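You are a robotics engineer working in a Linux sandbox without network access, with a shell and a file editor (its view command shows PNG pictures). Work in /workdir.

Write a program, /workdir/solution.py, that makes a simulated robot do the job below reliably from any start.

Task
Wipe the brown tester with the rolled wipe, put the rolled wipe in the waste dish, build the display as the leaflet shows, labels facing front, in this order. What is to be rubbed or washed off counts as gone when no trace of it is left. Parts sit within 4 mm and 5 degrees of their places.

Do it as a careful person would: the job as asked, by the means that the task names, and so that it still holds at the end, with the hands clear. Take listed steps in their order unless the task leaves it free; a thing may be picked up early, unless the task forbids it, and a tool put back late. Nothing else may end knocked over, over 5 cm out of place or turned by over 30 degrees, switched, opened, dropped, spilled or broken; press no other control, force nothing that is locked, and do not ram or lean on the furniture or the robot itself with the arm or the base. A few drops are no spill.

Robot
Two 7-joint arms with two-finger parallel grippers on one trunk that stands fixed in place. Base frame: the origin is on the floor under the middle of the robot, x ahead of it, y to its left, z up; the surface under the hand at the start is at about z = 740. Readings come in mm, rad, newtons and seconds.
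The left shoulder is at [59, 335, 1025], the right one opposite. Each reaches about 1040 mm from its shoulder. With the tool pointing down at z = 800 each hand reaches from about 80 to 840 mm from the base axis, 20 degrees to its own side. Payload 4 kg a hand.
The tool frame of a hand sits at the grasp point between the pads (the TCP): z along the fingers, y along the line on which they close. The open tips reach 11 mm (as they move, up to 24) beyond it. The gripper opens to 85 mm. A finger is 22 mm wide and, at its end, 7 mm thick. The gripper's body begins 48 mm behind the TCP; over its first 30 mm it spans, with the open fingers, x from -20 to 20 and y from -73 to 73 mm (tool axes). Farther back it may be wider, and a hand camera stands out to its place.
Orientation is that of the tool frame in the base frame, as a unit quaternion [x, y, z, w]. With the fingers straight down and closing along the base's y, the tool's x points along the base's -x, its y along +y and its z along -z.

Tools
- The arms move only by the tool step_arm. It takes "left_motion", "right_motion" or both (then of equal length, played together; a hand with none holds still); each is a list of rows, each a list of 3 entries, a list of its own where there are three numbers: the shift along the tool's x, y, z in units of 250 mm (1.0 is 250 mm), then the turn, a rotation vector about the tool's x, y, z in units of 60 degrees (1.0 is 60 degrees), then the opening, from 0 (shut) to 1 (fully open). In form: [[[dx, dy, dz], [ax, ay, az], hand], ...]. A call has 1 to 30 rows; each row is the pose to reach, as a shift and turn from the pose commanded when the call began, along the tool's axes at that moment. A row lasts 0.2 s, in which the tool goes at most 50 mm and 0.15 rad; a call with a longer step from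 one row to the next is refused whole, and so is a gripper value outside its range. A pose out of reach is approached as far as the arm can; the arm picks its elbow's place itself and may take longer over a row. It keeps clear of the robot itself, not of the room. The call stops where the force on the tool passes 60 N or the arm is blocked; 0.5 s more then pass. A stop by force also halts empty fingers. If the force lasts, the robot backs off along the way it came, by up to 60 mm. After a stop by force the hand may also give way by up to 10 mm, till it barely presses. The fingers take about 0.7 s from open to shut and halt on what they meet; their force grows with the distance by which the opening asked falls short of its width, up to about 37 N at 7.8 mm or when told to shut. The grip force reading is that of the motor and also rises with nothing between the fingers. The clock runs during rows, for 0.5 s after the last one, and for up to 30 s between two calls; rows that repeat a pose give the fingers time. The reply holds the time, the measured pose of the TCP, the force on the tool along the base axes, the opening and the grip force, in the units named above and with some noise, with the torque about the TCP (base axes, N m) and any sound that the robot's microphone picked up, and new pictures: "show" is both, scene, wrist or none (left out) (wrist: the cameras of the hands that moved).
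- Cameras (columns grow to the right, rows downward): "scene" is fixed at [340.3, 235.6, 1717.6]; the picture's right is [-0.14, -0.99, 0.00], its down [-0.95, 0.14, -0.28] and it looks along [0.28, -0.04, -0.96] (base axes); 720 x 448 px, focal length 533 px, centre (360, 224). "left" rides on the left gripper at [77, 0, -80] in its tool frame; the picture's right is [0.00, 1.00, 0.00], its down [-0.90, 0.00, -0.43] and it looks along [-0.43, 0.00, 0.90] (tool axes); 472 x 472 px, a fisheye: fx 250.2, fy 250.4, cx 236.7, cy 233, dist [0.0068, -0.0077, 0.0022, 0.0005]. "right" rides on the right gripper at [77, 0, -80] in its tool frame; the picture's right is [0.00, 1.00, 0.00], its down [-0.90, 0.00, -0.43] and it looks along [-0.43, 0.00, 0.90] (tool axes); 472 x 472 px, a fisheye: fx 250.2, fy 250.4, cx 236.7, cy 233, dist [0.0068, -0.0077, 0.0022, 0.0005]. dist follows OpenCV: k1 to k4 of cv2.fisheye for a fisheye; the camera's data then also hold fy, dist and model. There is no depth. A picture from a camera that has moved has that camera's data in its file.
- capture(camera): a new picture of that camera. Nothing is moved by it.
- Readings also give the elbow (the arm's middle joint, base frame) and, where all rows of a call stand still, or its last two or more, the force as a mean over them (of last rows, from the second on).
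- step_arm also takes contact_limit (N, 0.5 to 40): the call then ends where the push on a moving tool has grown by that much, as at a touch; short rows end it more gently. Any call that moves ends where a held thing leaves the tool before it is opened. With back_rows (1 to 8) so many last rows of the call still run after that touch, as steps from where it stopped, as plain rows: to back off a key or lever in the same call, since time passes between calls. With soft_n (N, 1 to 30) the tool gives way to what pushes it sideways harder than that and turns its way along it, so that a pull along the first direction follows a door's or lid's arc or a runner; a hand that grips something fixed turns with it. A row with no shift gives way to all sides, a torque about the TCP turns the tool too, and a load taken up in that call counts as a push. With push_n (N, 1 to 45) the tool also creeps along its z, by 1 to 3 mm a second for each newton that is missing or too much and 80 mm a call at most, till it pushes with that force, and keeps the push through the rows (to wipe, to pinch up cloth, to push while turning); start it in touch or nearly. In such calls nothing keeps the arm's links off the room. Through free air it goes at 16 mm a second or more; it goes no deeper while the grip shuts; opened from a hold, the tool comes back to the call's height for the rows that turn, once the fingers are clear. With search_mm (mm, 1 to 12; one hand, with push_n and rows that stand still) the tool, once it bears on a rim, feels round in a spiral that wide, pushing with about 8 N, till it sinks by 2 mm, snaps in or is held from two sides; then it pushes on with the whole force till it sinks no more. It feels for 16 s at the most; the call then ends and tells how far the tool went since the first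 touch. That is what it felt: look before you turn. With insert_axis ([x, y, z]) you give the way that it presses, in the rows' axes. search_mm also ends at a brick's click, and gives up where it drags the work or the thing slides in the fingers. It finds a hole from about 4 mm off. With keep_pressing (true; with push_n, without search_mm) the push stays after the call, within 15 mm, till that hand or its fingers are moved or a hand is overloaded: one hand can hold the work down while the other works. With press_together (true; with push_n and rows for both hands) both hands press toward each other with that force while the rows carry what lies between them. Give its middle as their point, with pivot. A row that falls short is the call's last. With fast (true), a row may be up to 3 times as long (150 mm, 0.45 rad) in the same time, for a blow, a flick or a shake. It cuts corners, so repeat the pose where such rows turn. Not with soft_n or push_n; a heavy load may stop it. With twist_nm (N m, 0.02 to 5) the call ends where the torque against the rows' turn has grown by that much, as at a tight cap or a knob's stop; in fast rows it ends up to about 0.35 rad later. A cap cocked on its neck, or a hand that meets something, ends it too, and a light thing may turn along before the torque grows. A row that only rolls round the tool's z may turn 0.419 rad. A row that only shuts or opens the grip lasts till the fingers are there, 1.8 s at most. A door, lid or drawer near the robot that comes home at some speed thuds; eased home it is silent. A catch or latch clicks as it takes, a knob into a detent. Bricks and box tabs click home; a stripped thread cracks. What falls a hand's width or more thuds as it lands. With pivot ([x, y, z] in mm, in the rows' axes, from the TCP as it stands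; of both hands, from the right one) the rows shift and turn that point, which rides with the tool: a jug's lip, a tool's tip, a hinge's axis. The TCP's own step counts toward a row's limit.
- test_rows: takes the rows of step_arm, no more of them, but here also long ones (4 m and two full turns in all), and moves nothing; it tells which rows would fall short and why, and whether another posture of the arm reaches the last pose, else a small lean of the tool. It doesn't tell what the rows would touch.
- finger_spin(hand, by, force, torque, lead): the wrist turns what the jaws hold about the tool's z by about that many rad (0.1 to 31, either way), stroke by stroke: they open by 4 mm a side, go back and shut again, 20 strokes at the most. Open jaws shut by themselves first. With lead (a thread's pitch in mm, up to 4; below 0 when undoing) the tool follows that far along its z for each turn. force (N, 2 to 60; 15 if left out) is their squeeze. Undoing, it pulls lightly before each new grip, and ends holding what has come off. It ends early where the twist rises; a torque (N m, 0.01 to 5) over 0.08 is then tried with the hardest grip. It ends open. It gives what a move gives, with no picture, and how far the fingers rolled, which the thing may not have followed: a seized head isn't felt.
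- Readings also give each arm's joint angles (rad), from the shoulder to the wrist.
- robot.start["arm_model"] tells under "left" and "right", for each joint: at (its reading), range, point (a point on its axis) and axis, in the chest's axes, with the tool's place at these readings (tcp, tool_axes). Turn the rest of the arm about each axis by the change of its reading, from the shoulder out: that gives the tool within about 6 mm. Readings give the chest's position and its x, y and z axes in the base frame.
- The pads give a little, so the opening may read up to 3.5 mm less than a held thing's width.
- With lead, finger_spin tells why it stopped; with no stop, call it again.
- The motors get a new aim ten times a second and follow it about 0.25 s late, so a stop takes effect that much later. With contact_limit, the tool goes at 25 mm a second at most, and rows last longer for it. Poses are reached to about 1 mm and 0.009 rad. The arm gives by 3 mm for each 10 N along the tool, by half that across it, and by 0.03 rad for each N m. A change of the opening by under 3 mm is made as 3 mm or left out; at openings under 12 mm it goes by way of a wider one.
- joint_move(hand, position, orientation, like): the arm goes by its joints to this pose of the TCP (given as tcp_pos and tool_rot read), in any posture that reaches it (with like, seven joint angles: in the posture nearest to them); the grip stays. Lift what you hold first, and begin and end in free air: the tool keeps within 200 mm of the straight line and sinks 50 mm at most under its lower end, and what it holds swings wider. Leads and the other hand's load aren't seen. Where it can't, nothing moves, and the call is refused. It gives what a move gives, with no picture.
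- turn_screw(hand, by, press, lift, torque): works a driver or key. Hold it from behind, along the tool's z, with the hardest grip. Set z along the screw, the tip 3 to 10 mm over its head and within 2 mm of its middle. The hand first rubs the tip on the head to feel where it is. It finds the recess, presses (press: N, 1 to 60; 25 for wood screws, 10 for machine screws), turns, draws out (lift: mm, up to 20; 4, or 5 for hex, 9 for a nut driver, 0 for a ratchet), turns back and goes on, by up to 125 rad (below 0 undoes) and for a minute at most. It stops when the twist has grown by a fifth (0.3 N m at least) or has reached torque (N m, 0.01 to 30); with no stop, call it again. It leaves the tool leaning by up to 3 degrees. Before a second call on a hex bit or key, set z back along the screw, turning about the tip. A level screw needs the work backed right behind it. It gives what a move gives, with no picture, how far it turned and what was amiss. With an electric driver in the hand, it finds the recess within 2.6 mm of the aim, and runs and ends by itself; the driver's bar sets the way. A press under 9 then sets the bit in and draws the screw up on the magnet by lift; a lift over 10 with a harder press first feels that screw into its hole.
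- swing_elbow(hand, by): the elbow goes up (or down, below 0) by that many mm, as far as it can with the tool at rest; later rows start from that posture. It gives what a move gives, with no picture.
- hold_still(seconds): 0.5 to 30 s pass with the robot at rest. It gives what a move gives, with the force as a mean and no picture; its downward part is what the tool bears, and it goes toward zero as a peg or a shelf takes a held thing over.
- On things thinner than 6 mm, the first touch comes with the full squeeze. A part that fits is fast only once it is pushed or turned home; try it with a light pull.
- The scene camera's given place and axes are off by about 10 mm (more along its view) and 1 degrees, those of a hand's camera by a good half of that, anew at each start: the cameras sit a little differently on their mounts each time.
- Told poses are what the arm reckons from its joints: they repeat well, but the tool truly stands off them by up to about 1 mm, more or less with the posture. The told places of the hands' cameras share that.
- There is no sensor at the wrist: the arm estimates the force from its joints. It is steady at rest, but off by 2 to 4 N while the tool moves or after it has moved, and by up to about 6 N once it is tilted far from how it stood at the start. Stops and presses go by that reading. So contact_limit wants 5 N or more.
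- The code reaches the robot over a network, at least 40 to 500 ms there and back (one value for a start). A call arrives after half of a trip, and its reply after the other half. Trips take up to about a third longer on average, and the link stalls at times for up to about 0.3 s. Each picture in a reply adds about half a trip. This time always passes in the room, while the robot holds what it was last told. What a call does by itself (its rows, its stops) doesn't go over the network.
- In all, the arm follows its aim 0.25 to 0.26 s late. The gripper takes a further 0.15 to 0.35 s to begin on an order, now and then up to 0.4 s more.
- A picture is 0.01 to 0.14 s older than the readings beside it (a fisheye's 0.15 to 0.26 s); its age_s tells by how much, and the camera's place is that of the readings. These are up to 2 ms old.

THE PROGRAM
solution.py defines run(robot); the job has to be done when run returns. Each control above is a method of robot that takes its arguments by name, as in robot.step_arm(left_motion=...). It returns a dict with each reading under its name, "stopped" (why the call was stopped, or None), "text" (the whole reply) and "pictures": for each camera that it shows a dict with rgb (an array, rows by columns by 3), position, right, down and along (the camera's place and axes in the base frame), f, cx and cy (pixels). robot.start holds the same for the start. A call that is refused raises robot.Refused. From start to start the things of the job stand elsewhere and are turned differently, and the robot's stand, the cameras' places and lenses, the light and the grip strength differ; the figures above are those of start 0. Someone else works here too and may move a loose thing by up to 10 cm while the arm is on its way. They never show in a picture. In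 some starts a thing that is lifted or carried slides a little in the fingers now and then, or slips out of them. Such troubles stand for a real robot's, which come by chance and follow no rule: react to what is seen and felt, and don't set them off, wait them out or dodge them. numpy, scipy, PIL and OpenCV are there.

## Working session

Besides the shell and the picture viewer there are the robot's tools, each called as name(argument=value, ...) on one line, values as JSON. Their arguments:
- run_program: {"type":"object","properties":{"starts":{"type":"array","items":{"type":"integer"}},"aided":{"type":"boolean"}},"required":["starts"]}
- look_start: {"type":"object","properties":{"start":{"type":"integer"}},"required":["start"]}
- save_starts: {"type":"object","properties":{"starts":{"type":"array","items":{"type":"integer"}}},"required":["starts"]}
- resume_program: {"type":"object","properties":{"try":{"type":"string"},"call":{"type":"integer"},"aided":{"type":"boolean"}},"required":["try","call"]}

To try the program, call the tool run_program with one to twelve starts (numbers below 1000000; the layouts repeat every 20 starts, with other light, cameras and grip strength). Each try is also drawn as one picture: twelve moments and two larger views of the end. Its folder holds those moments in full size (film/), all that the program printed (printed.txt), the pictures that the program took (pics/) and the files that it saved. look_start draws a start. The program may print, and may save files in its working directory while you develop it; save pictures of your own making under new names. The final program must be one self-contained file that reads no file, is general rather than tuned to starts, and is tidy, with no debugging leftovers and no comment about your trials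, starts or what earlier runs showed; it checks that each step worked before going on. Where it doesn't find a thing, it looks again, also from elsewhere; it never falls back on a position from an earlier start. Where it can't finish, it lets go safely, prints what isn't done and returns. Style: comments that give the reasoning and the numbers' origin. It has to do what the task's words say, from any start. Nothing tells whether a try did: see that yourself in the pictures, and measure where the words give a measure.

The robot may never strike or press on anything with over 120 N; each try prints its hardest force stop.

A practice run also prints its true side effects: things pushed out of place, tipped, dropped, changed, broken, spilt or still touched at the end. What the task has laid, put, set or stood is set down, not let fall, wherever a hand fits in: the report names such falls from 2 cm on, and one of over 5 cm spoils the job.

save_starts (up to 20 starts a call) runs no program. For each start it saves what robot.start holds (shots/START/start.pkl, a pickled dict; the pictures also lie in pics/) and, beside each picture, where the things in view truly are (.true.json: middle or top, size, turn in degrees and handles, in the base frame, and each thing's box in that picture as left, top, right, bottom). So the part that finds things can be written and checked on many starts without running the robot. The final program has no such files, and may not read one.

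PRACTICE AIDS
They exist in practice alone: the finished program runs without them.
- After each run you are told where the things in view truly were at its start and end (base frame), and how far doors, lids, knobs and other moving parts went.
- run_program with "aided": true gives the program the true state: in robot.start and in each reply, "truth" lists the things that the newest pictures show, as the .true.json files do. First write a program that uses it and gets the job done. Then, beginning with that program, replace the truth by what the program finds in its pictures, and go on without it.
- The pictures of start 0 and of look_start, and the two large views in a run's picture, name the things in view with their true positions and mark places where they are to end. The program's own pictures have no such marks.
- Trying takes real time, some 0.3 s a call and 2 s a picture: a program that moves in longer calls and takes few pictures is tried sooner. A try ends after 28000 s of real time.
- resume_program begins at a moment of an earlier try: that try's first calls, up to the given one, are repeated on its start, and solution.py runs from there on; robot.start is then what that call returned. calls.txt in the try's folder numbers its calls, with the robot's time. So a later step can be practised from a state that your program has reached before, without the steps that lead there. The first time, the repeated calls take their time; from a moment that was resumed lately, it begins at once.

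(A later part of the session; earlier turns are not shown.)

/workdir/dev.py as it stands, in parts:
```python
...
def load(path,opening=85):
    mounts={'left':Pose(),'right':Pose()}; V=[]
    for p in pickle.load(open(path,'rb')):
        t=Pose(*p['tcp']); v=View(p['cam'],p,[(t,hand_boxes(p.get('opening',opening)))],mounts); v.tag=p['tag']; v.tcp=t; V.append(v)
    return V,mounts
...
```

View /workdir/v/b.png

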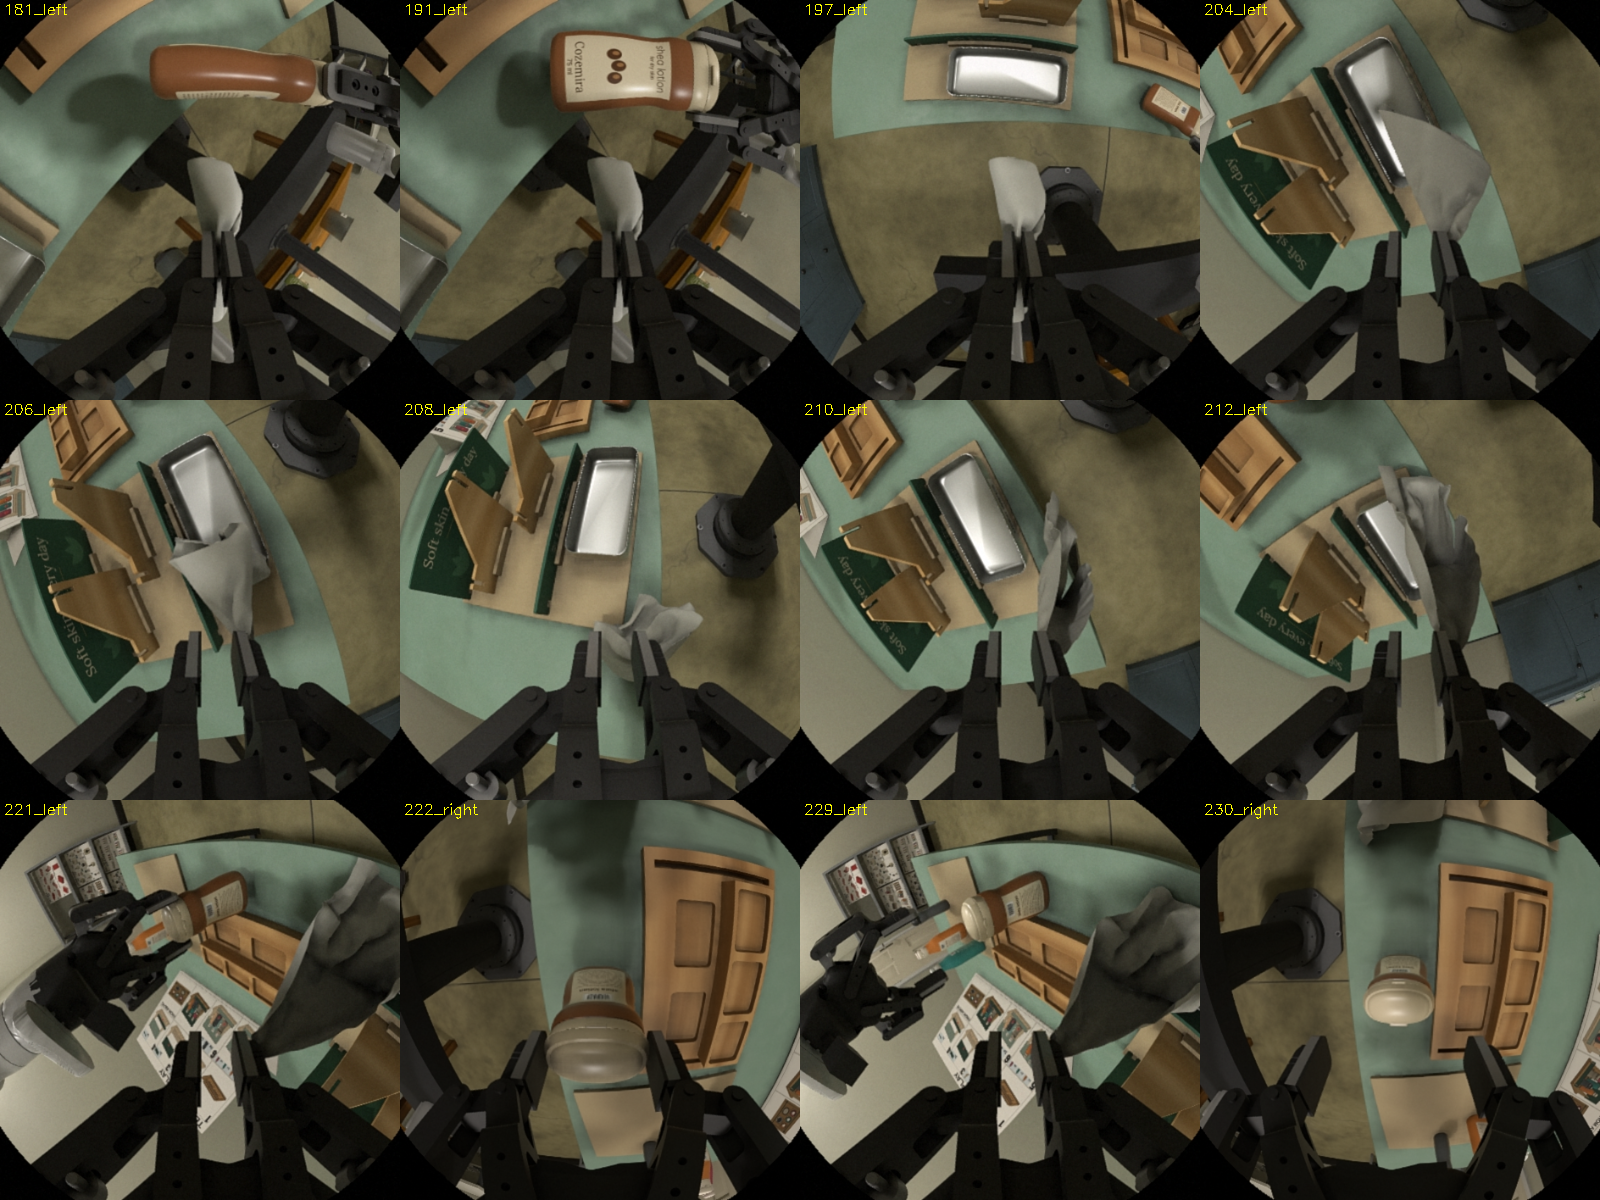

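View /workdir/v/a.png

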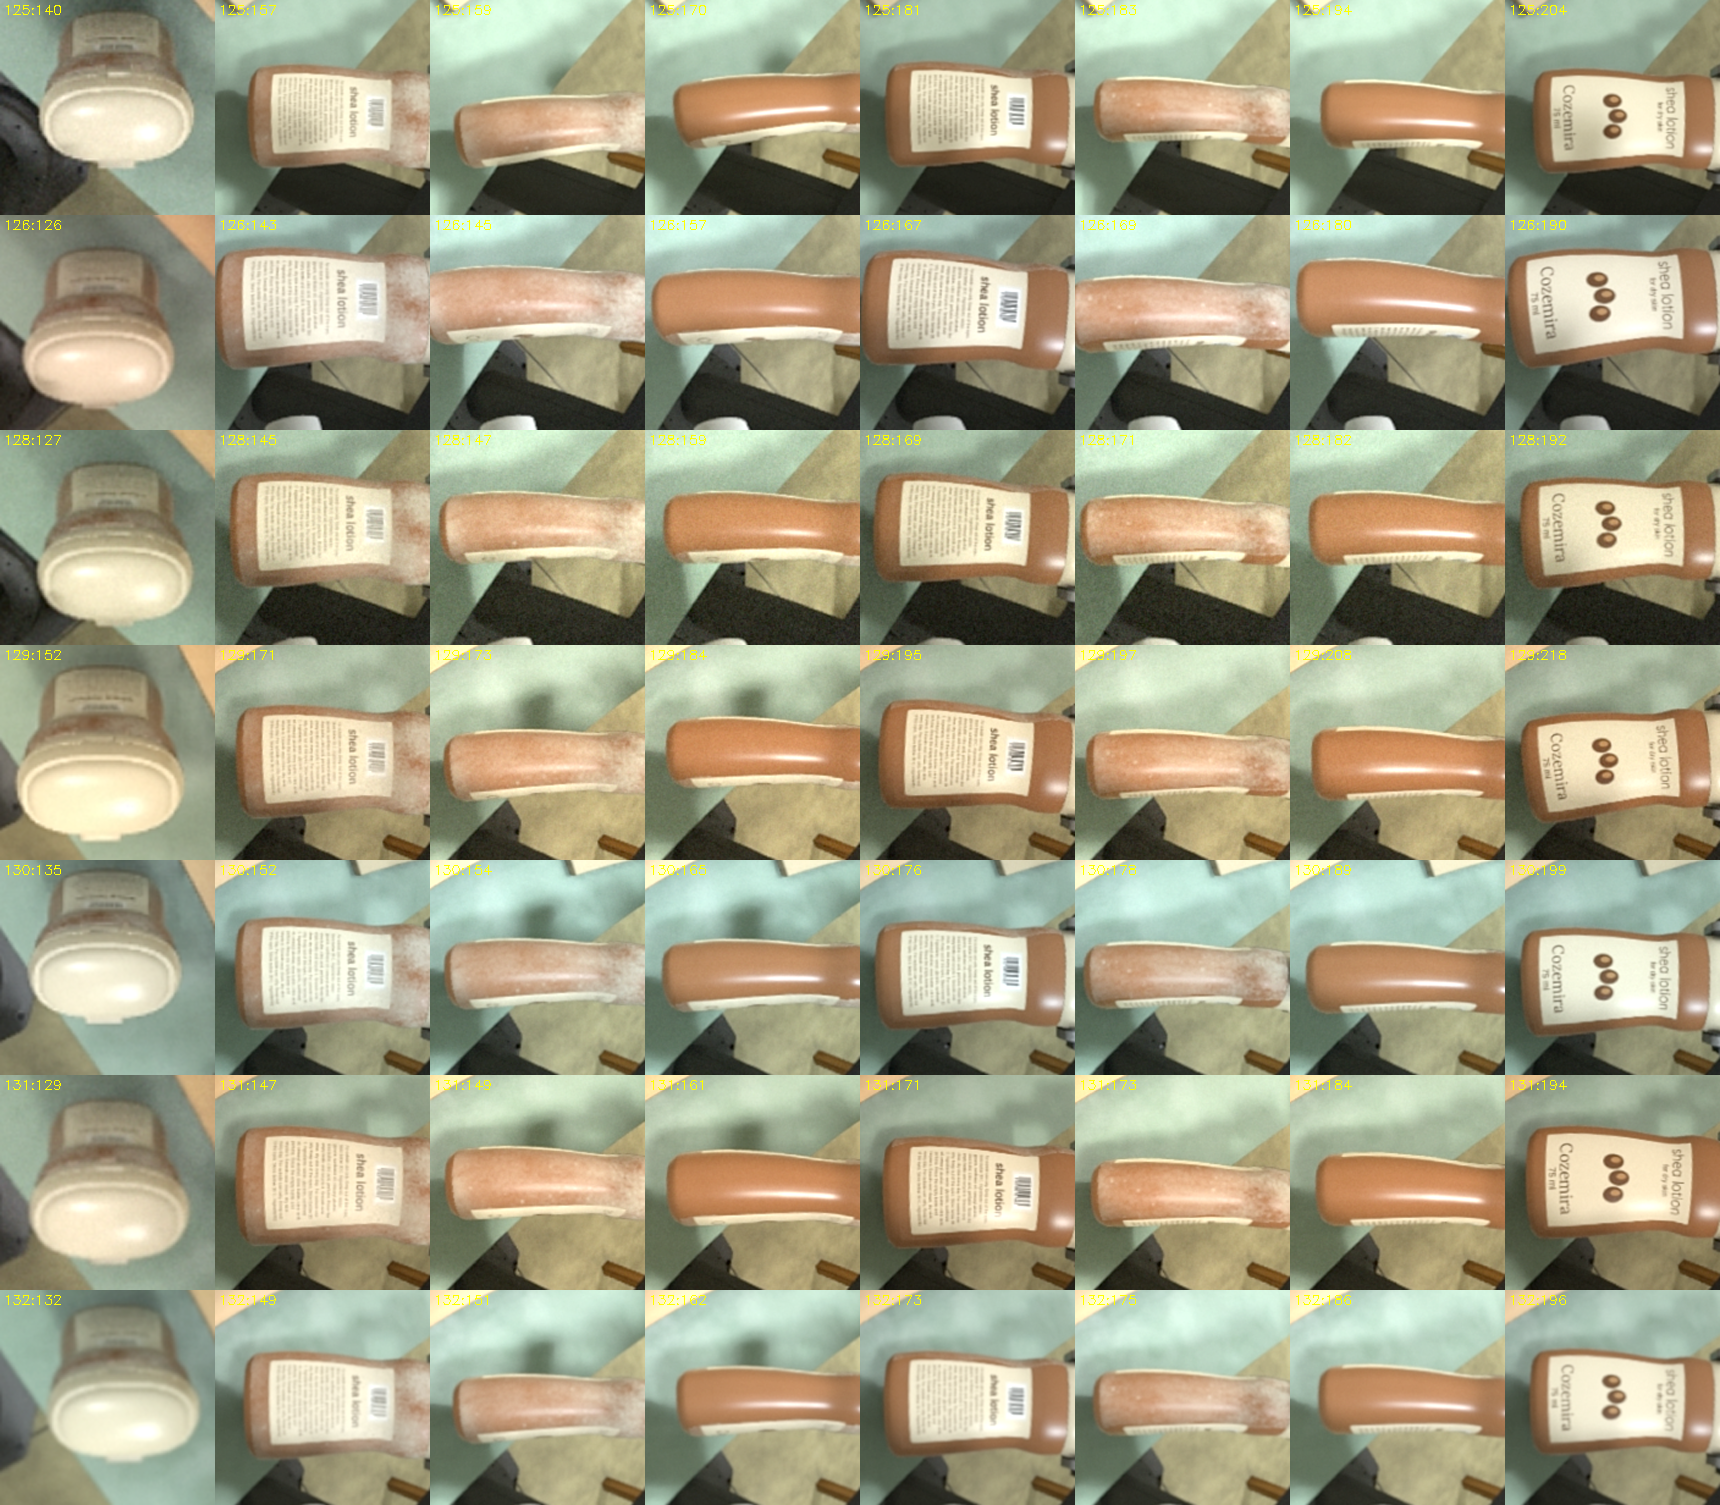

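```bash
cd /workdir && cat src/e_finder.py
```

```text
# ---------------------------------------------------------------------------
# Finding the things and keeping track of them.
# ---------------------------------------------------------------------------

FOUND = 0.42  # over several pictures a shape has a support of 0.5 and more on its thing, 0.2 to 0.4 elsewhere
STANDING, SLOTTED, LYING = (3, 3, 0.3, 0.1, 0.1, 6), (3, 3, 0.3, 3, 0.1, 3), (4, 5, 4, 4, 5, 6)  # spreads, see Fit
# A tester's colour as the log ratio of body to cap, which no light, camera or dust changes by more than 0.3.
TINTS = {TALL: {"pink": (-0.28, -0.95, -0.76), "teal": (-1.21, -0.53, -0.54), "orange": (-0.07, -0.5, -1.07)},
         SHORT: {"brown": (-0.72, -1, -1.32), "grey": (0.27, 0.22, 0.11)}}
PAPER_LABELS = {"orange": 89, "brown": 78}  # the heights of their upper edges; the other labels are printed on
# Where the holders and the dish are on the parts' board, as seen from the header.
BOARD = {"first cheek": (CHEEK, -45, -49.5), "second cheek": (CHEEK, 45, -97), "rail": (RAIL, 0, -144.5),
         "dish": (DISH, 30, -198.5)}
# Each label has a patch that differs between front and back (a barcode, a fruit, beans): colour
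# channel, heights, angles, heights of a plain band, and the log ratio above which it is the back.
MARKS = {"pink": (1, (74, 78, 82), (-21, -17, 17, 21), (91, 94), 0.45),
         "teal": (0, (79, 81, 83), (-21, -17, 17, 21), (91, 94), 0.45),
         "orange": (2, (55, 58, 61), (-6, 0, 6), (44, 46), -0.35),
         "grey": (1, (66, 68, 70), (-19, -15, 15, 19), (78, 82), 0.33),
         "brown": (2, (38, 40, 42), (-18, 0, 18), (52, 55), -0.16)}


class Finder(Mover):
    """Looks with the hand cameras: the right one serves the tray, the left one the parts' board."""

    def __init__(self, robot):
        super().__init__(robot)
        self.mounts = {arm.name: Pose() for arm in self.arms}

    def snap(self, arm):
        """A picture is up to 0.26 s old, so it is taken after a row at rest."""
        picture = self.call("step_arm", show="wrist", **arm.motion([np.zeros(6)]))["pictures"][arm.name]
        view = View(arm.name, picture, [(arm.pose, hand_boxes(arm.gap)), *self.other(arm).solids()], self.mounts)
        view.told += arm.bias
        return view

    def look(self, arm, thing, points, bearing, elevation, distance):
        """A picture of some points of a thing, from as near to the given side as the arm gets."""
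        middle, solids = points.mean(0), self.solids(arm, [thing, arm.load])
        # The picture is free from 30 degrees before the tool's z (10 with a load) to 25 behind it.
        centre, width = ((8, 0), (8, 25)) if arm.load else ((-8, 0), (18, 25))
        poses, costs = [], []
        for swing, rise in itertools.product((0, 20, -20, 45, -45), (0, 12, 25)):
            back = turn(Z, bearing + swing) @ turn(Y, -elevation - rise) @ X
            eye = middle + distance * back
            loss = (swing / 40) ** 2 + (rise / 20) ** 2 + 4 * (1 - in_sight(eye, points, solids).mean())
            for share, yaw in itertools.product((0, 0.4, 0.7, 1), range(0, 360, 30)):
                R = turn(unit(np.cross(Z, back)), (90 - elevation - rise) * share) @ turn(Z, yaw) @ DOWN
                pose = arm.within_reach(Pose(eye - R @ CAMERA_AT, R))
                ray = pose.local(middle) - CAMERA_AT
                off = (np.degrees(np.arctan2(ray[:2], ray[2])) - centre) / width
                poses.append(pose)
                costs.append(loss + off @ off + np.linalg.norm(arm.aim.offset(pose)[3:]) / 4)
        costs = np.array(costs) + 5 * arm.strain(poses)
        free = (k for k in np.argsort(costs) if costs[k] < 9 and self.gaps(arm, [poses[k]])[0] > 25)
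        for k in itertools.islice(free, 8):
            with contextlib.suppress(NoWay):
                self.travel(arm, poses[k])
                return self.snap(arm)
        raise NoWay(arm, middle)

    def look_around(self, arm, thing, point):
        """Up to three pictures of the surroundings of a point."""
        views = []
        for swing, elevation in ((-65, 55), (0, 65), (65, 55)):
            with contextlib.suppress(NoWay):
                views.append(self.look(arm, thing, point[None], azimuth(-arm.outward(point)) + swing, elevation, 290))
        return views or self.sweep(arm)

    def sweep(self, arm):
        """Six pictures of the arm's own half of the table, from over 100 mm above everything."""
        views, middle = [], 135 + 295 * arm.side
        self.park(self.other(arm))
        for x, y, camera_turn, lean in ((520, 190, 90, 0), (570, 20, 80, 5), (540, -160, 90, 10),
                                        (600, -30, 0, 5), (560, -100, -80, 10), (450, 40, -90, 20)):
            point = np.array([x, middle + y * arm.side, 1000.0])
            self.travel(arm, arm.within_reach(Pose(point, arm.leaning(point, camera_turn * arm.side, lean))))
            views.append(self.snap(arm))
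        return views

    def calibrated_sweep(self, arm, base=None):
        """A sweep, and pictures of the base with the hand turned three ways to calibrate the camera."""
        for _ in range(3):
            views = self.sweep(arm)
            if base is None:
                base = search(BASE, views, (640, 100, TABLE), (150, 300), np.arange(-178, 0, 4), 1, cell=3)[0][0]
            for camera_turn in (-100, 0, 100):
                R = arm.leaning(base.p, camera_turn * arm.side, 20)
                self.travel(arm, arm.within_reach(Pose(base.p - R @ (CAMERA_AT + (-55, 0, 295)), R)))
                views.append(self.snap(arm))
            mount, base, sightings = calibrate(views, base)
            if sightings >= 3:
                self.mounts[arm.name] = mount
                return views, base
            base = None
        raise Trouble("the display's base was not found")

    def confirmed(self, shape, views, guesses, skip=(), least=FOUND):
        """Those guesses that fit the pictures and are not inside a known thing, best first."""
        solids, (low, high) = [(Pose(), ROOM[1:]), *self.solids(skip=skip)], shape.boxes[0]
        core = [(Pose((low + high) / 2 * FLAT + (high[2] - 10) * Z), [box(1, 1, 1)])]
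        fits = []
        for guess in guesses:
            spread = LYING if guess.tilt > 1 else SLOTTED if isinstance(shape, Plate) else STANDING
            fits.append((Fit(shape, guess, views, spread, solids), spread))
        chosen = []
        for fit, spread in sorted(fits, key=lambda entry: -entry[0].support):
            if fit.support > least and fit.count > 40 and clearance([fit.pose], core, solids)[0] > 4:
                chosen.append(Thing(None, shape, fit.pose, spread, views))
                solids.append((fit.pose, shape.boxes))
        return chosen

    def guesses(self, shape, views, centre, reach, keep, skip=()):
        radius = np.linalg.norm(shape.level_edges()[0][:, :2], axis=1).max()
        yaws = np.arange(-180, 180 if shape is CHEEK else 0, np.clip(250 / radius, 2, 15))
        return [pose for pose, _ in search(shape, views, centre, reach, yaws, keep, self.solids(skip=skip))]

    def seek(self, shape, views, centre, reach, keep):
        return self.confirmed(shape, views, self.guesses(shape, views, centre, reach, keep))

    def ring_colour(self, tester, depths, skip=()):
        """A tester's mean colour at some depths under its top."""
        heights, solids = tester.shape.height - np.array(depths), self.solids(skip=skip)
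        colours, weights = zip(*(skin_colour(tester.shape, tester.pose, view, heights, range(0, 360, 20), solids)
                                 for view in tester.views))
        return np.average(colours, 0, np.add(weights, 1e-9)) + 1

    def is_called(self, candidate, name, skip=()):
        """Upright testers of one shape are told apart by their colour."""
        if candidate.shape not in TINTS:
            return True
        seen = np.log(self.ring_colour(candidate, (40, 34), skip) / self.ring_colour(candidate, (4, 2), skip))
        misses = {key: np.linalg.norm(seen - tint) for key, tint in TINTS[candidate.shape].items()}
        return misses[name] == min(misses.values()) < 0.9

    def enter(self, name, candidates):
        thing = next((each for each in candidates if not each.name and self.is_called(each, name)), None)
        if not thing:
            raise Trouble(f"the {name} was not found")
        if thing.shape in TINTS:
            cap = self.ring_colour(thing, (4, 2))
            thing.colours = cap * np.exp(TINTS[thing.shape][name]), cap
        elif isinstance(thing.shape, Plate):
            points, solids = thing.pose.at(thing.shape.face), self.solids()
            seen = [view.colours(view.project(points))[view.sees(points, solids)] for view in thing.views]
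            thing.colours = np.median(np.concatenate(seen), 0) + 1
        thing.name, self.things[name] = name, thing

    def find_tray_things(self, views):
        centre, reach = (650, self.things["base"].pose.p[1] - 290, TRAY), (190, 260)
        for shape, names in TINTS.items():
            candidates = self.seek(shape, views, centre, reach, 8)
            for name in names:
                self.enter(name, candidates)
        self.enter("wipe", self.seek(WIPE, views, centre, reach, 6))

    def find_board_things(self, views):
        """The parts are packed with their print toward the robot."""
        self.enter("header", self.seek(HEADER, views, (650, self.things["base"].pose.p[1] + 310, TRAY), (190, 260), 3))
        header = self.things["header"].pose
        for name, (shape, x, y) in BOARD.items():
            place = standing(*header.p, header.yaw) * standing(x, y, 0, 0)
            guesses = [place * standing(0, dy, 0, yaw) for dy in (0, 3, -3) for yaw in (0, 180)[:1 + (shape is CHEEK)]]
            self.enter(name, self.confirmed(shape, views, guesses) or self.seek(shape, views, place.p, (110, 110), 25))

    def survey(self):
        """Calibrates both cameras and finds everything."""
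        self.things = {}
        self.room = [*ROOM, box((460, 900), 1000, (0, 900))]  # nothing on the table is taller than 160 mm
        for arm in self.arms:
            with contextlib.suppress(NoWay):
                self.park(arm)
        right_views, right_base = self.calibrated_sweep(self.right)
        left_views, base = self.calibrated_sweep(self.left, right_base)
        # The arms reckon up to 3 mm apart; the left one's frame is made the common one.
        shift = base.p - right_base.p
        self.right.bias += shift
        self.right.aim += shift
        self.right.pose += shift
        for view in right_views:
            view.told += shift
        self.things["base"] = Thing("base", BASE, base, STANDING)
        for arm, views, find in ((self.left, left_views, self.find_board_things),
                                 (self.right, right_views, self.find_tray_things)):
            known = dict(self.things)
            try:
                find(views)
            except Trouble:
                self.things = known
                find(self.sweep(arm) + self.look_around(arm, None, np.array([650, base.p[1] + 300 * arm.side, 800])))
        self.room = ROOM

    def refit(self, thing, views, spread=None):
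        """Whether new pictures show the thing about where it is thought to be; its pose is refined."""
        spread, solids = spread or thing.spread, self.solids(skip=[thing])
        fit = Fit(thing.shape, thing.pose, views, spread, solids)
        if fit.support < thing.least_support or fit.count < 20:
            return False
        if thing.views and np.linalg.norm(fit.pose.p - thing.pose.p) < 4:
            views = thing.views[-9:] + views
            fit = Fit(thing.shape, thing.pose, views, spread, solids, (2, 1.5, 1, 1))
        thing.pose, thing.views = fit.pose, views
        return True

    def nearest_arm(self, thing):
        """The arm to look with: an empty one, if there is one."""
        return min(self.arms, key=lambda arm: (bool(arm.load), -arm.side * (thing.pose.p[1] - 60)))

    def relocate(self, thing, views, reach, skip):
        """Searches the pictures for a thing near its last place: upright, in a seat of the display, or fallen over."""
        (x, y, _), shape, least = thing.pose.p, thing.shape, FOUND
        base = self.things["base"].pose
        guesses = [base * seat.pose for name, seat in SEATS.items() if self.things[name].shape is shape]
        for level in (TRAY, TABLE):
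            guesses += self.guesses(shape, views, (x, y, level), (reach, reach), 8, skip)
        known = [(each.pose, each.shape) for each in self.things.values() if each not in skip]
        if isinstance(shape, Oval):
            guesses += fallen_bottle(shape, thing.colours, PAPER_LABELS.get(thing.name, 0), known, views, (x, y), reach)
        elif isinstance(shape, Plate):
            guesses += fallen_plate(shape, thing.colours, known, views, (x, y), reach + 20)
            guesses += [guess * TWIN for guess in guesses if shape is CHEEK]
            # Turned freely, a plate gets up to 0.57 on the base's edges; so much counts only once all was searched.
            least = 0.68 - reach / 2000
        for found in self.confirmed(shape, views, guesses, skip, least):
            if found.has_fallen or self.is_called(found, thing.name, skip):
                if shape in (HEADER, RAIL):
                    found.pose = self.face_forward(thing, found, skip)
                thing.pose, thing.spread, thing.views, thing.facing = found.pose, found.spread, views, 0
                return True
        return False

    def face_forward(self, sign, found, skip):
        """A sign's outline fits four ways. Its long axis keeps its way in a fall, and its print tells the rest."""
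        pose, middle = found.pose, found.pose.at(sign.shape.boxes[0].mean(0))
        if pose.R[:, 0] @ sign.pose.R[:, 0] < 0:
            pose = pose.turned(turn(pose.R[:, 2], 180))
        lying = 40 < pose.tilt < 140
        if print_evidence(sign.shape, pose, found.views, self.solids(skip=skip)) < 0 if lying else pose.tilt > 90:
            pose = pose.turned(turn(pose.R[:, 0], 180), middle)
        return pose

    def find_again(self, thing):
        """Looks for a thing that is not where it was, first nearby, then farther out.

        In falling it may have upset testers near it, so those are looked at too.
        """
        arm = self.nearest_arm(thing)
        self.park(self.other(arm))
        arm.opening = arm.opening if arm.load else 85
        views = self.look_around(arm, thing, thing.pose.p * FLAT + (TRAY + 50) * Z)
        near = [each for each in map(self.things.get, POCKETS) if each not in (thing, self.left.load, self.right.load)
                and np.linalg.norm(each.pose.p - thing.pose.p) < 200]
        missing = []
        for each in [thing, *near]:
            fit = Fit(each.shape, each.pose, views, each.spread, self.solids(skip=[thing, each]))
            if fit.support < FOUND and (each is thing or fit.count > 60) or each is thing and thing.has_fallen:
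                missing.append(each)
            elif each is thing:
                thing.pose, thing.views = fit.pose, views
                thing.least_support *= 0.8  # a false alarm: in this light its edges are faint
        for reach in (115, 200, 330):
            for each in list(missing):
                if self.relocate(each, views, reach, missing):
                    missing.remove(each)
            if thing not in missing:
                return
            views = views + self.sweep(arm if reach < 200 else self.other(arm))
        raise Trouble(f"the {thing.name} can't be found")

    def read_label(self, thing, views):
        """Adds the pictures' evidence on which side is the front, and turns the pose to match."""
        channel, heights, angles, plain, limit = MARKS[thing.name]
        for view, side in itertools.product(views, (1, -1)):
            (mark, a), (band, b) = (skin_colour(thing.shape, thing.pose, view, rows, np.add(angles, -90 * side),
                                                self.solids(skip=[thing])) for rows in (heights, plain))
            if min(a, b) > 0.2:
                thing.facing += side * min(a, b) * np.clip((limit - np.log(mark[channel] / band[channel])) / 0.2, -1, 1)
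        if thing.facing < 0:
            thing.pose, thing.facing = thing.pose.turned(turn(Z, 180)), -thing.facing

    def settle_label(self, thing):
        """Looks at the tester's wide sides until it is clear which one bears the label."""
        arm = self.nearest_arm(thing)
        for elevation in (35, 50, 25):
            for side in sorted((1, -1), key=lambda side: -side * thing.pose.R[0, 1]):
                if thing.facing > 0.6:
                    return
                _, heights, angles, plain, _ = MARKS[thing.name]
                patch = thing.shape.surface(np.array([*heights, *plain])[:, None], np.add(angles, -90 * side))
                with contextlib.suppress(NoWay):
                    self.park(self.other(arm))
                    view = self.look(arm, thing, thing.pose.at(patch.reshape(-1, 3)),
                                     azimuth(-side * thing.pose.R[:, 1]), elevation, 200)
                    if not self.refit(thing, [view]):
                        raise Moved(thing)
                    self.read_label(thing, [view])
```

```bash
cd /workdir && python3 - <<'EOF'
import cv2,numpy as np,json,glob,os
for run in ('047_start129','047_start131'):
    for f in sorted(glob.glob(f'runs/{run}/pics/*right.json')):
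        n=int(os.path.basename(f)[:3])
        if 45<n<175:
            j=json.load(open(f)); print(run[-3:],n,np.round(j['position']),np.round(j['along'],2))
EOF
grep -n "^DISH" -B1 -A4 src/b_shapes.py
```

```text
129 66 [451. -35. 908.] [ 0.88  0.18 -0.43]
129 70 [ 697. -104.  984.] [-0.41  0.12 -0.9 ]
129 73 [ 698. -105.  924.] [-0.41  0.12 -0.9 ]
129 81 [546. 186. 937.] [-0.22 -0.37 -0.9 ]
129 89 [546. 187. 995.] [-0.23 -0.37 -0.9 ]
129 109 [470.  54. 962.] [ 0.4   0.69 -0.6 ]
129 112 [470.  55. 902.] [ 0.4   0.69 -0.6 ]
129 127 [545. 185. 996.] [-0.21 -0.37 -0.9 ]
129 134 [470.  53. 962.] [ 0.4   0.69 -0.61]
129 136 [470.  54. 901.] [ 0.4   0.69 -0.61]
129 152 [544. 184. 996.] [-0.2  -0.37 -0.91]
129 158 [544. 183. 996.] [-0.21 -0.37 -0.91]
129 160 [544. 184. 937.] [-0.21 -0.36 -0.91]
131 65 [ 452. -183.  939.] [ 0.77  0.28 -0.58]
131 69 [ 668. -118.  985.] [-0.37 -0.21 -0.9 ]
131 71 [ 667. -118.  925.] [-0.37 -0.21 -0.9 ]
131 82 [549. 174. 937.] [-0.22 -0.37 -0.9 ]
131 90 [546. 175. 978.] [-0.22 -0.37 -0.9 ]
131 112 [471.  45. 963.] [ 0.4   0.68 -0.61]
131 115 [471.  45. 902.] [ 0.4   0.69 -0.61]
131 129 [547. 175. 995.] [-0.22 -0.37 -0.9 ]
131 135 [548. 173. 995.] [-0.22 -0.37 -0.9 ]
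131 137 [548. 173. 936.] [-0.23 -0.36 -0.9 ]
160-RAIL = Plate([(-122, 0), (122, 0), (122, 32), (-122, 32)], 4, [box(122, 2, (0, 32))], -RED)
161:DISH = Rims([rim(0, 0, 26.5, 159, 68.5, 12)], [box(80, 35, (0, 28))], None)
162-WIPE = Rims([rim(0, 0, 10, 105, 25, 0, spacing=3)], [box(53, 14, (-35, 20))], BLUE)  # lifted, its ends hang down
163-
164-
165-class Seat:
```

View /workdir/runs/047_start132/film.png

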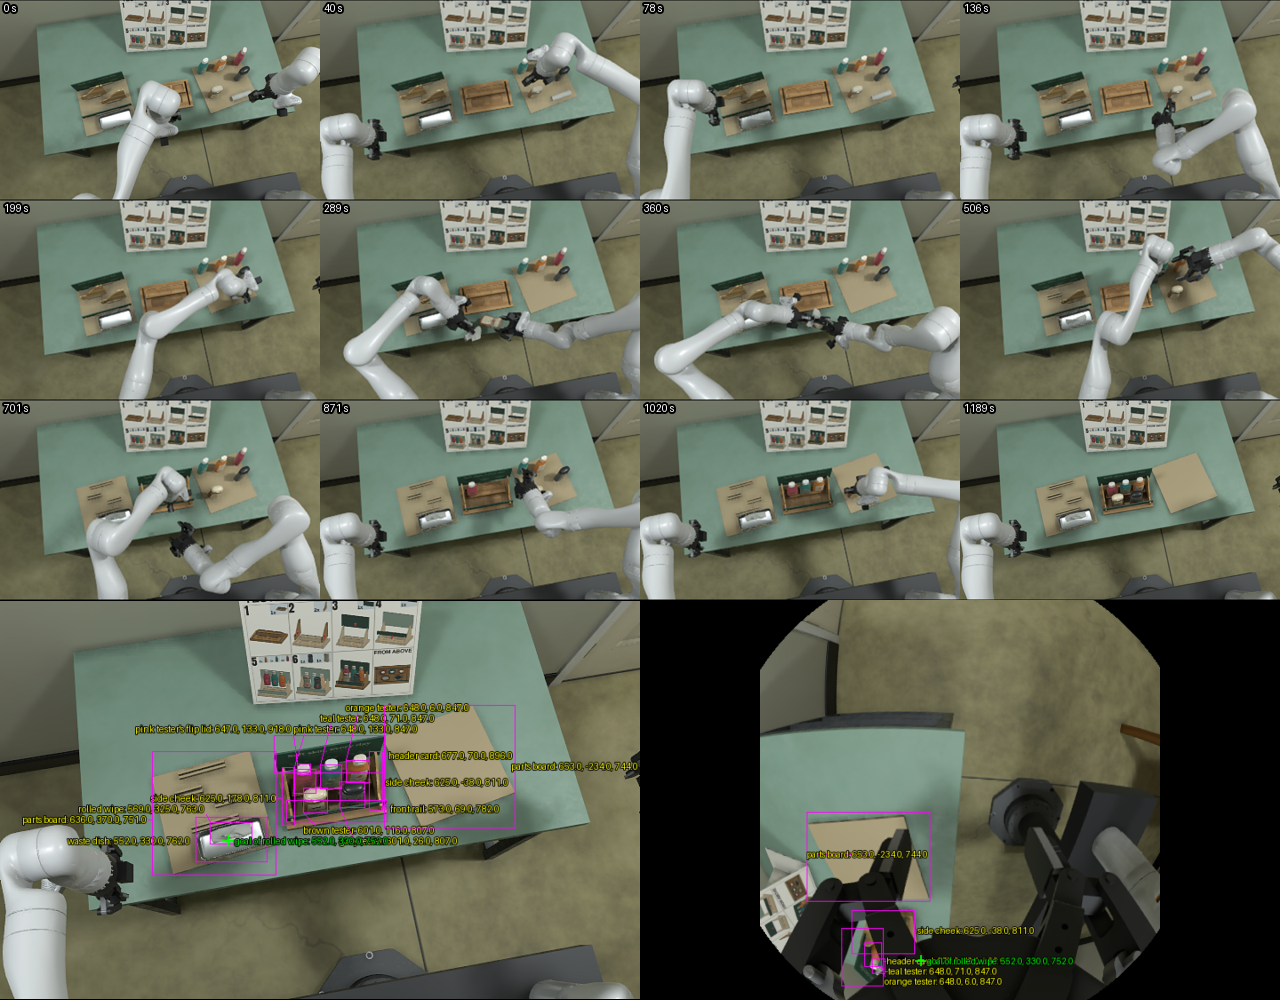

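```bash
cd /workdir && python3 - <<'EOF'
import cv2,numpy as np
rows=[]
for run,N in (('129',(89,127,152,81,160)),('131',(90,129,135,82,137))):
    ims=[]
    for k,n in enumerate(N):
        im=cv2.imread(f'runs/047_start{run}/pics/{n:03d}_right.png').astype(float)
        c,r=((235,240),50) if k<3 else ((235,295),75)
        im=im[c[1]-r:c[1]+r,c[0]-r:c[0]+r]
        print(run,n,im.max((0,1)))
        im=np.clip(im/np.percentile(im,99.8),0,1)**2.2*255
        im=cv2.resize(im.astype(np.uint8),(340,340),interpolation=cv2.INTER_CUBIC)
        cv2.putText(im,f'{run}:{n} '+('before','after','after','before','after')[k],(3,14),0,.5,(0,255,255),1); ims.append(im)
    rows.append(np.hstack(ims))
cv2.imwrite('v/c.png',np.vstack(rows))
EOF
```

```text
129 89 [172. 209. 228.]
129 127 [250. 255. 255.]
129 152 [253. 255. 255.]
129 81 [140. 170. 181.]
129 160 [227. 255. 255.]
131 90 [157. 181. 193.]
131 129 [214. 235. 245.]
131 135 [197. 219. 230.]
131 82 [138. 159. 170.]
131 137 [170. 186. 196.]
```

View /workdir/v/c.png

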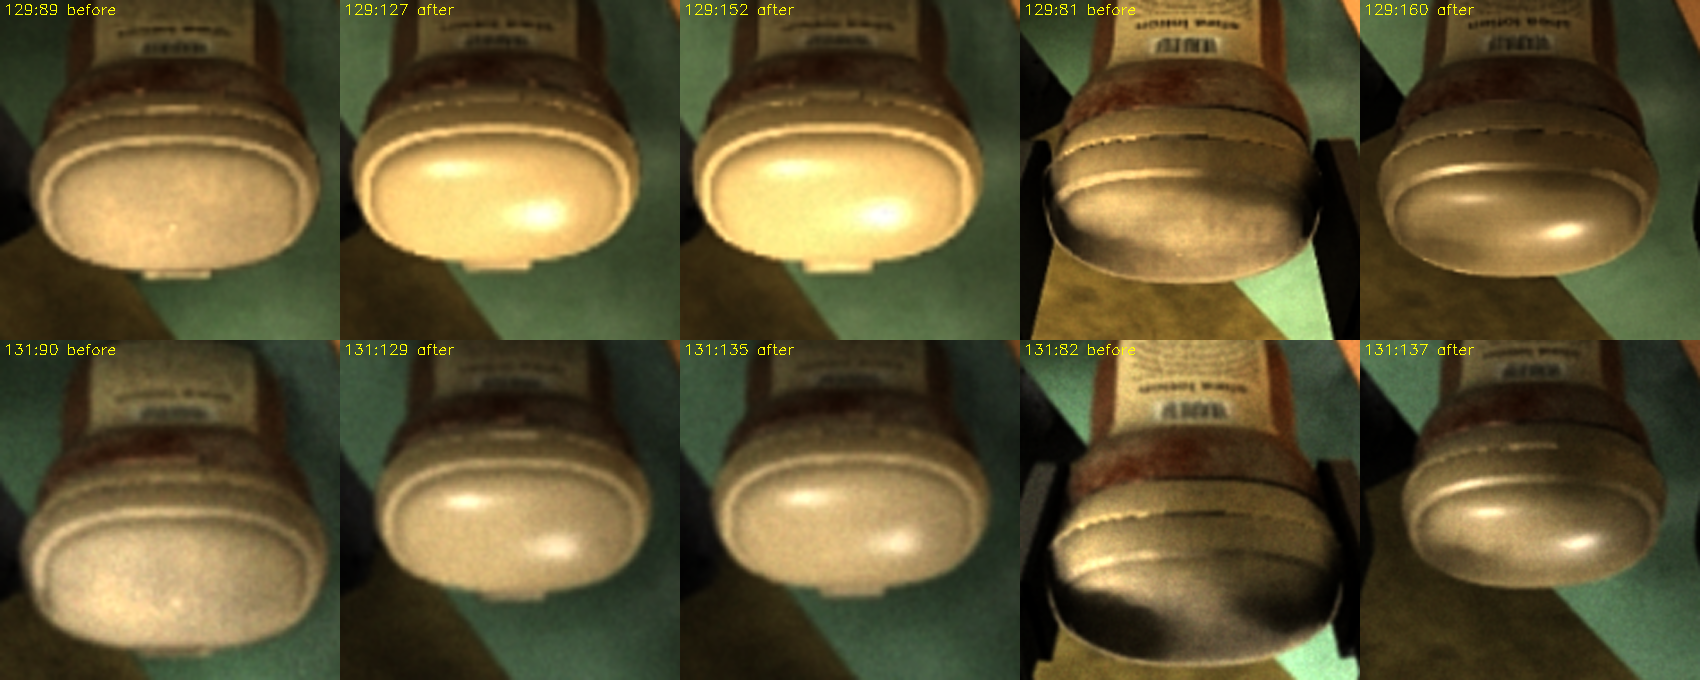

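```bash
cd /workdir && for d in runs/044_start123 runs/044_start124 runs/047*; do echo $d $(wc -l < $d/calls.txt) hold_still: $(grep hold_still $d/calls.txt | tr '\n' ';') other: $(grep -v -E "^[0-9]+ [0-9.]+ s (step_arm|joint_move|swing_elbow|hold_still)$" $d/calls.txt | head -5 | tr '\n' ';'); done
python3 - <<'EOF'
import numpy as np
seat={'brown':(601,45,807),'grey':(601,-45,807),'pink':(649,64,847),'teal':(649,0,847),'orange':(649,-64,847),'c1':(625,-108,811),'c2':(625,108,811),'header':(677,0,896),'rail':(573,0,782)}
R={125:(220,dict(brown=(600,266,807,-89),c1=(624,112,811,-90),c2=(625,328,811,-90),header=(677,220,896,-90),rail=(573,220,782,-90),pink=(649,283,847,-89),teal=(648,219,847,-91),orange=(648,155,847,-93),grey=(600,176,807,-89))),
126:(20,dict(brown=(603,65,807,-89),c1=(625,-88,811,-90),c2=(625,128,811,-90),header=(678,20,896,-90),rail=(574,19,782,-90),pink=(648,84,847,-90),teal=(649,19,847,-91),orange=(648,-43,847,-89),grey=(601,-24,807,-90))),
128:(20,dict(brown=(602,65,807,-91),c1=(626,-88,811,-90),c2=(625,128,811,-90),header=(677,20,896,-90),rail=(573,19,782,-90),pink=(648,84,847,-89),teal=(649,20,847,-90),orange=(647,-43,847,-89),grey=(601,-24,807,-89))),
129:(120,dict(brown=(601,166,807,-91),c1=(624,12,811,-90),c2=(626,229,811,-90),header=(677,121,896,-90),rail=(573,120,782,-90),pink=(648,184,847,-90),teal=(649,120,847,-90),orange=(649,56,847,-89),grey=(600,76,807,-92))),
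130:(120,dict(brown=(601,166,807,-90),c1=(625,12,811,-90),c2=(625,228,811,-90),header=(677,121,896,-90),rail=(573,119,782,-90),pink=(649,187,847,-90),teal=(647,120,847,-90),orange=(648,57,847,-89),grey=(601,76,807,-91))),
131:(70,dict(brown=(601,116,807,-91),c1=(625,-38,811,-90),c2=(625,178,811,-90),header=(678,71,896,-90),rail=(574,70,782,-90),pink=(649,135,847,-89),teal=(648,70,847,-90),orange=(648,6,847,-89),grey=(601,27,807,-92))),
132:(70,dict(brown=(601,116,807,-88),c1=(625,-38,811,-90),c2=(625,178,811,-90),header=(677,70,896,-90),rail=(573,69,782,-90),pink=(648,133,847,-88),teal=(648,71,847,-91),orange=(648,6,847,-89),grey=(601,26,807,-90)))}
for s,(by,P) in R.items():
    print(s,'worst mm',max(round(np.linalg.norm(np.array(p[:3])-seat[k]-(0,by,0)),1) for k,p in P.items()),'worst deg',max(abs(p[3]+90) for p in P.values()))
EOF
python3 - <<'EOF'
import cv2,numpy as np,glob,os,json
for run,out in (('047_start131','d'),('047_start125','e')):
    F=[f for f in sorted(glob.glob(f'/workdir/runs/{run}/pics/*.png')) if int(os.path.basename(f)[:3])>200 and 'scene' not in f]
    print(run,len(F))
    ims=[]
    for f in F:
        im=cv2.resize(cv2.imread(f)[20:400,46:426],(140,140),interpolation=cv2.INTER_AREA); cv2.putText(im,os.path.basename(f)[:5],(2,11),0,.4,(0,255,255),1); ims.append(im)
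    while len(ims)%13: ims.append(ims[0]*0)
    cv2.imwrite(f'/workdir/v/{out}.png',np.vstack([np.hstack(ims[i:i+13]) for i in range(0,len(ims),13)]))
EOF
```

```text
runs/044_start123 501 hold_still: other:
runs/044_start124 457 hold_still: other:
runs/047_start125 502 hold_still: other:
runs/047_start126 465 hold_still: other:
runs/047_start127 195 hold_still: other:
runs/047_start128 448 hold_still: other:
runs/047_start129 470 hold_still: other:
runs/047_start130 465 hold_still: other:
runs/047_start131 557 hold_still: 412 1027.0 s hold_still; other:
runs/047_start132 477 hold_still: other:
125 worst mm 1.4 worst deg 3
126 worst mm 2.0 worst deg 1
128 worst mm 2.2 worst deg 1
129 worst mm 1.4 worst deg 2
130 worst mm 3.0 worst deg 1
131 worst mm 2.0 worst deg 2
132 worst mm 1.4 worst deg 2
047_start131 106
047_start125 85
```

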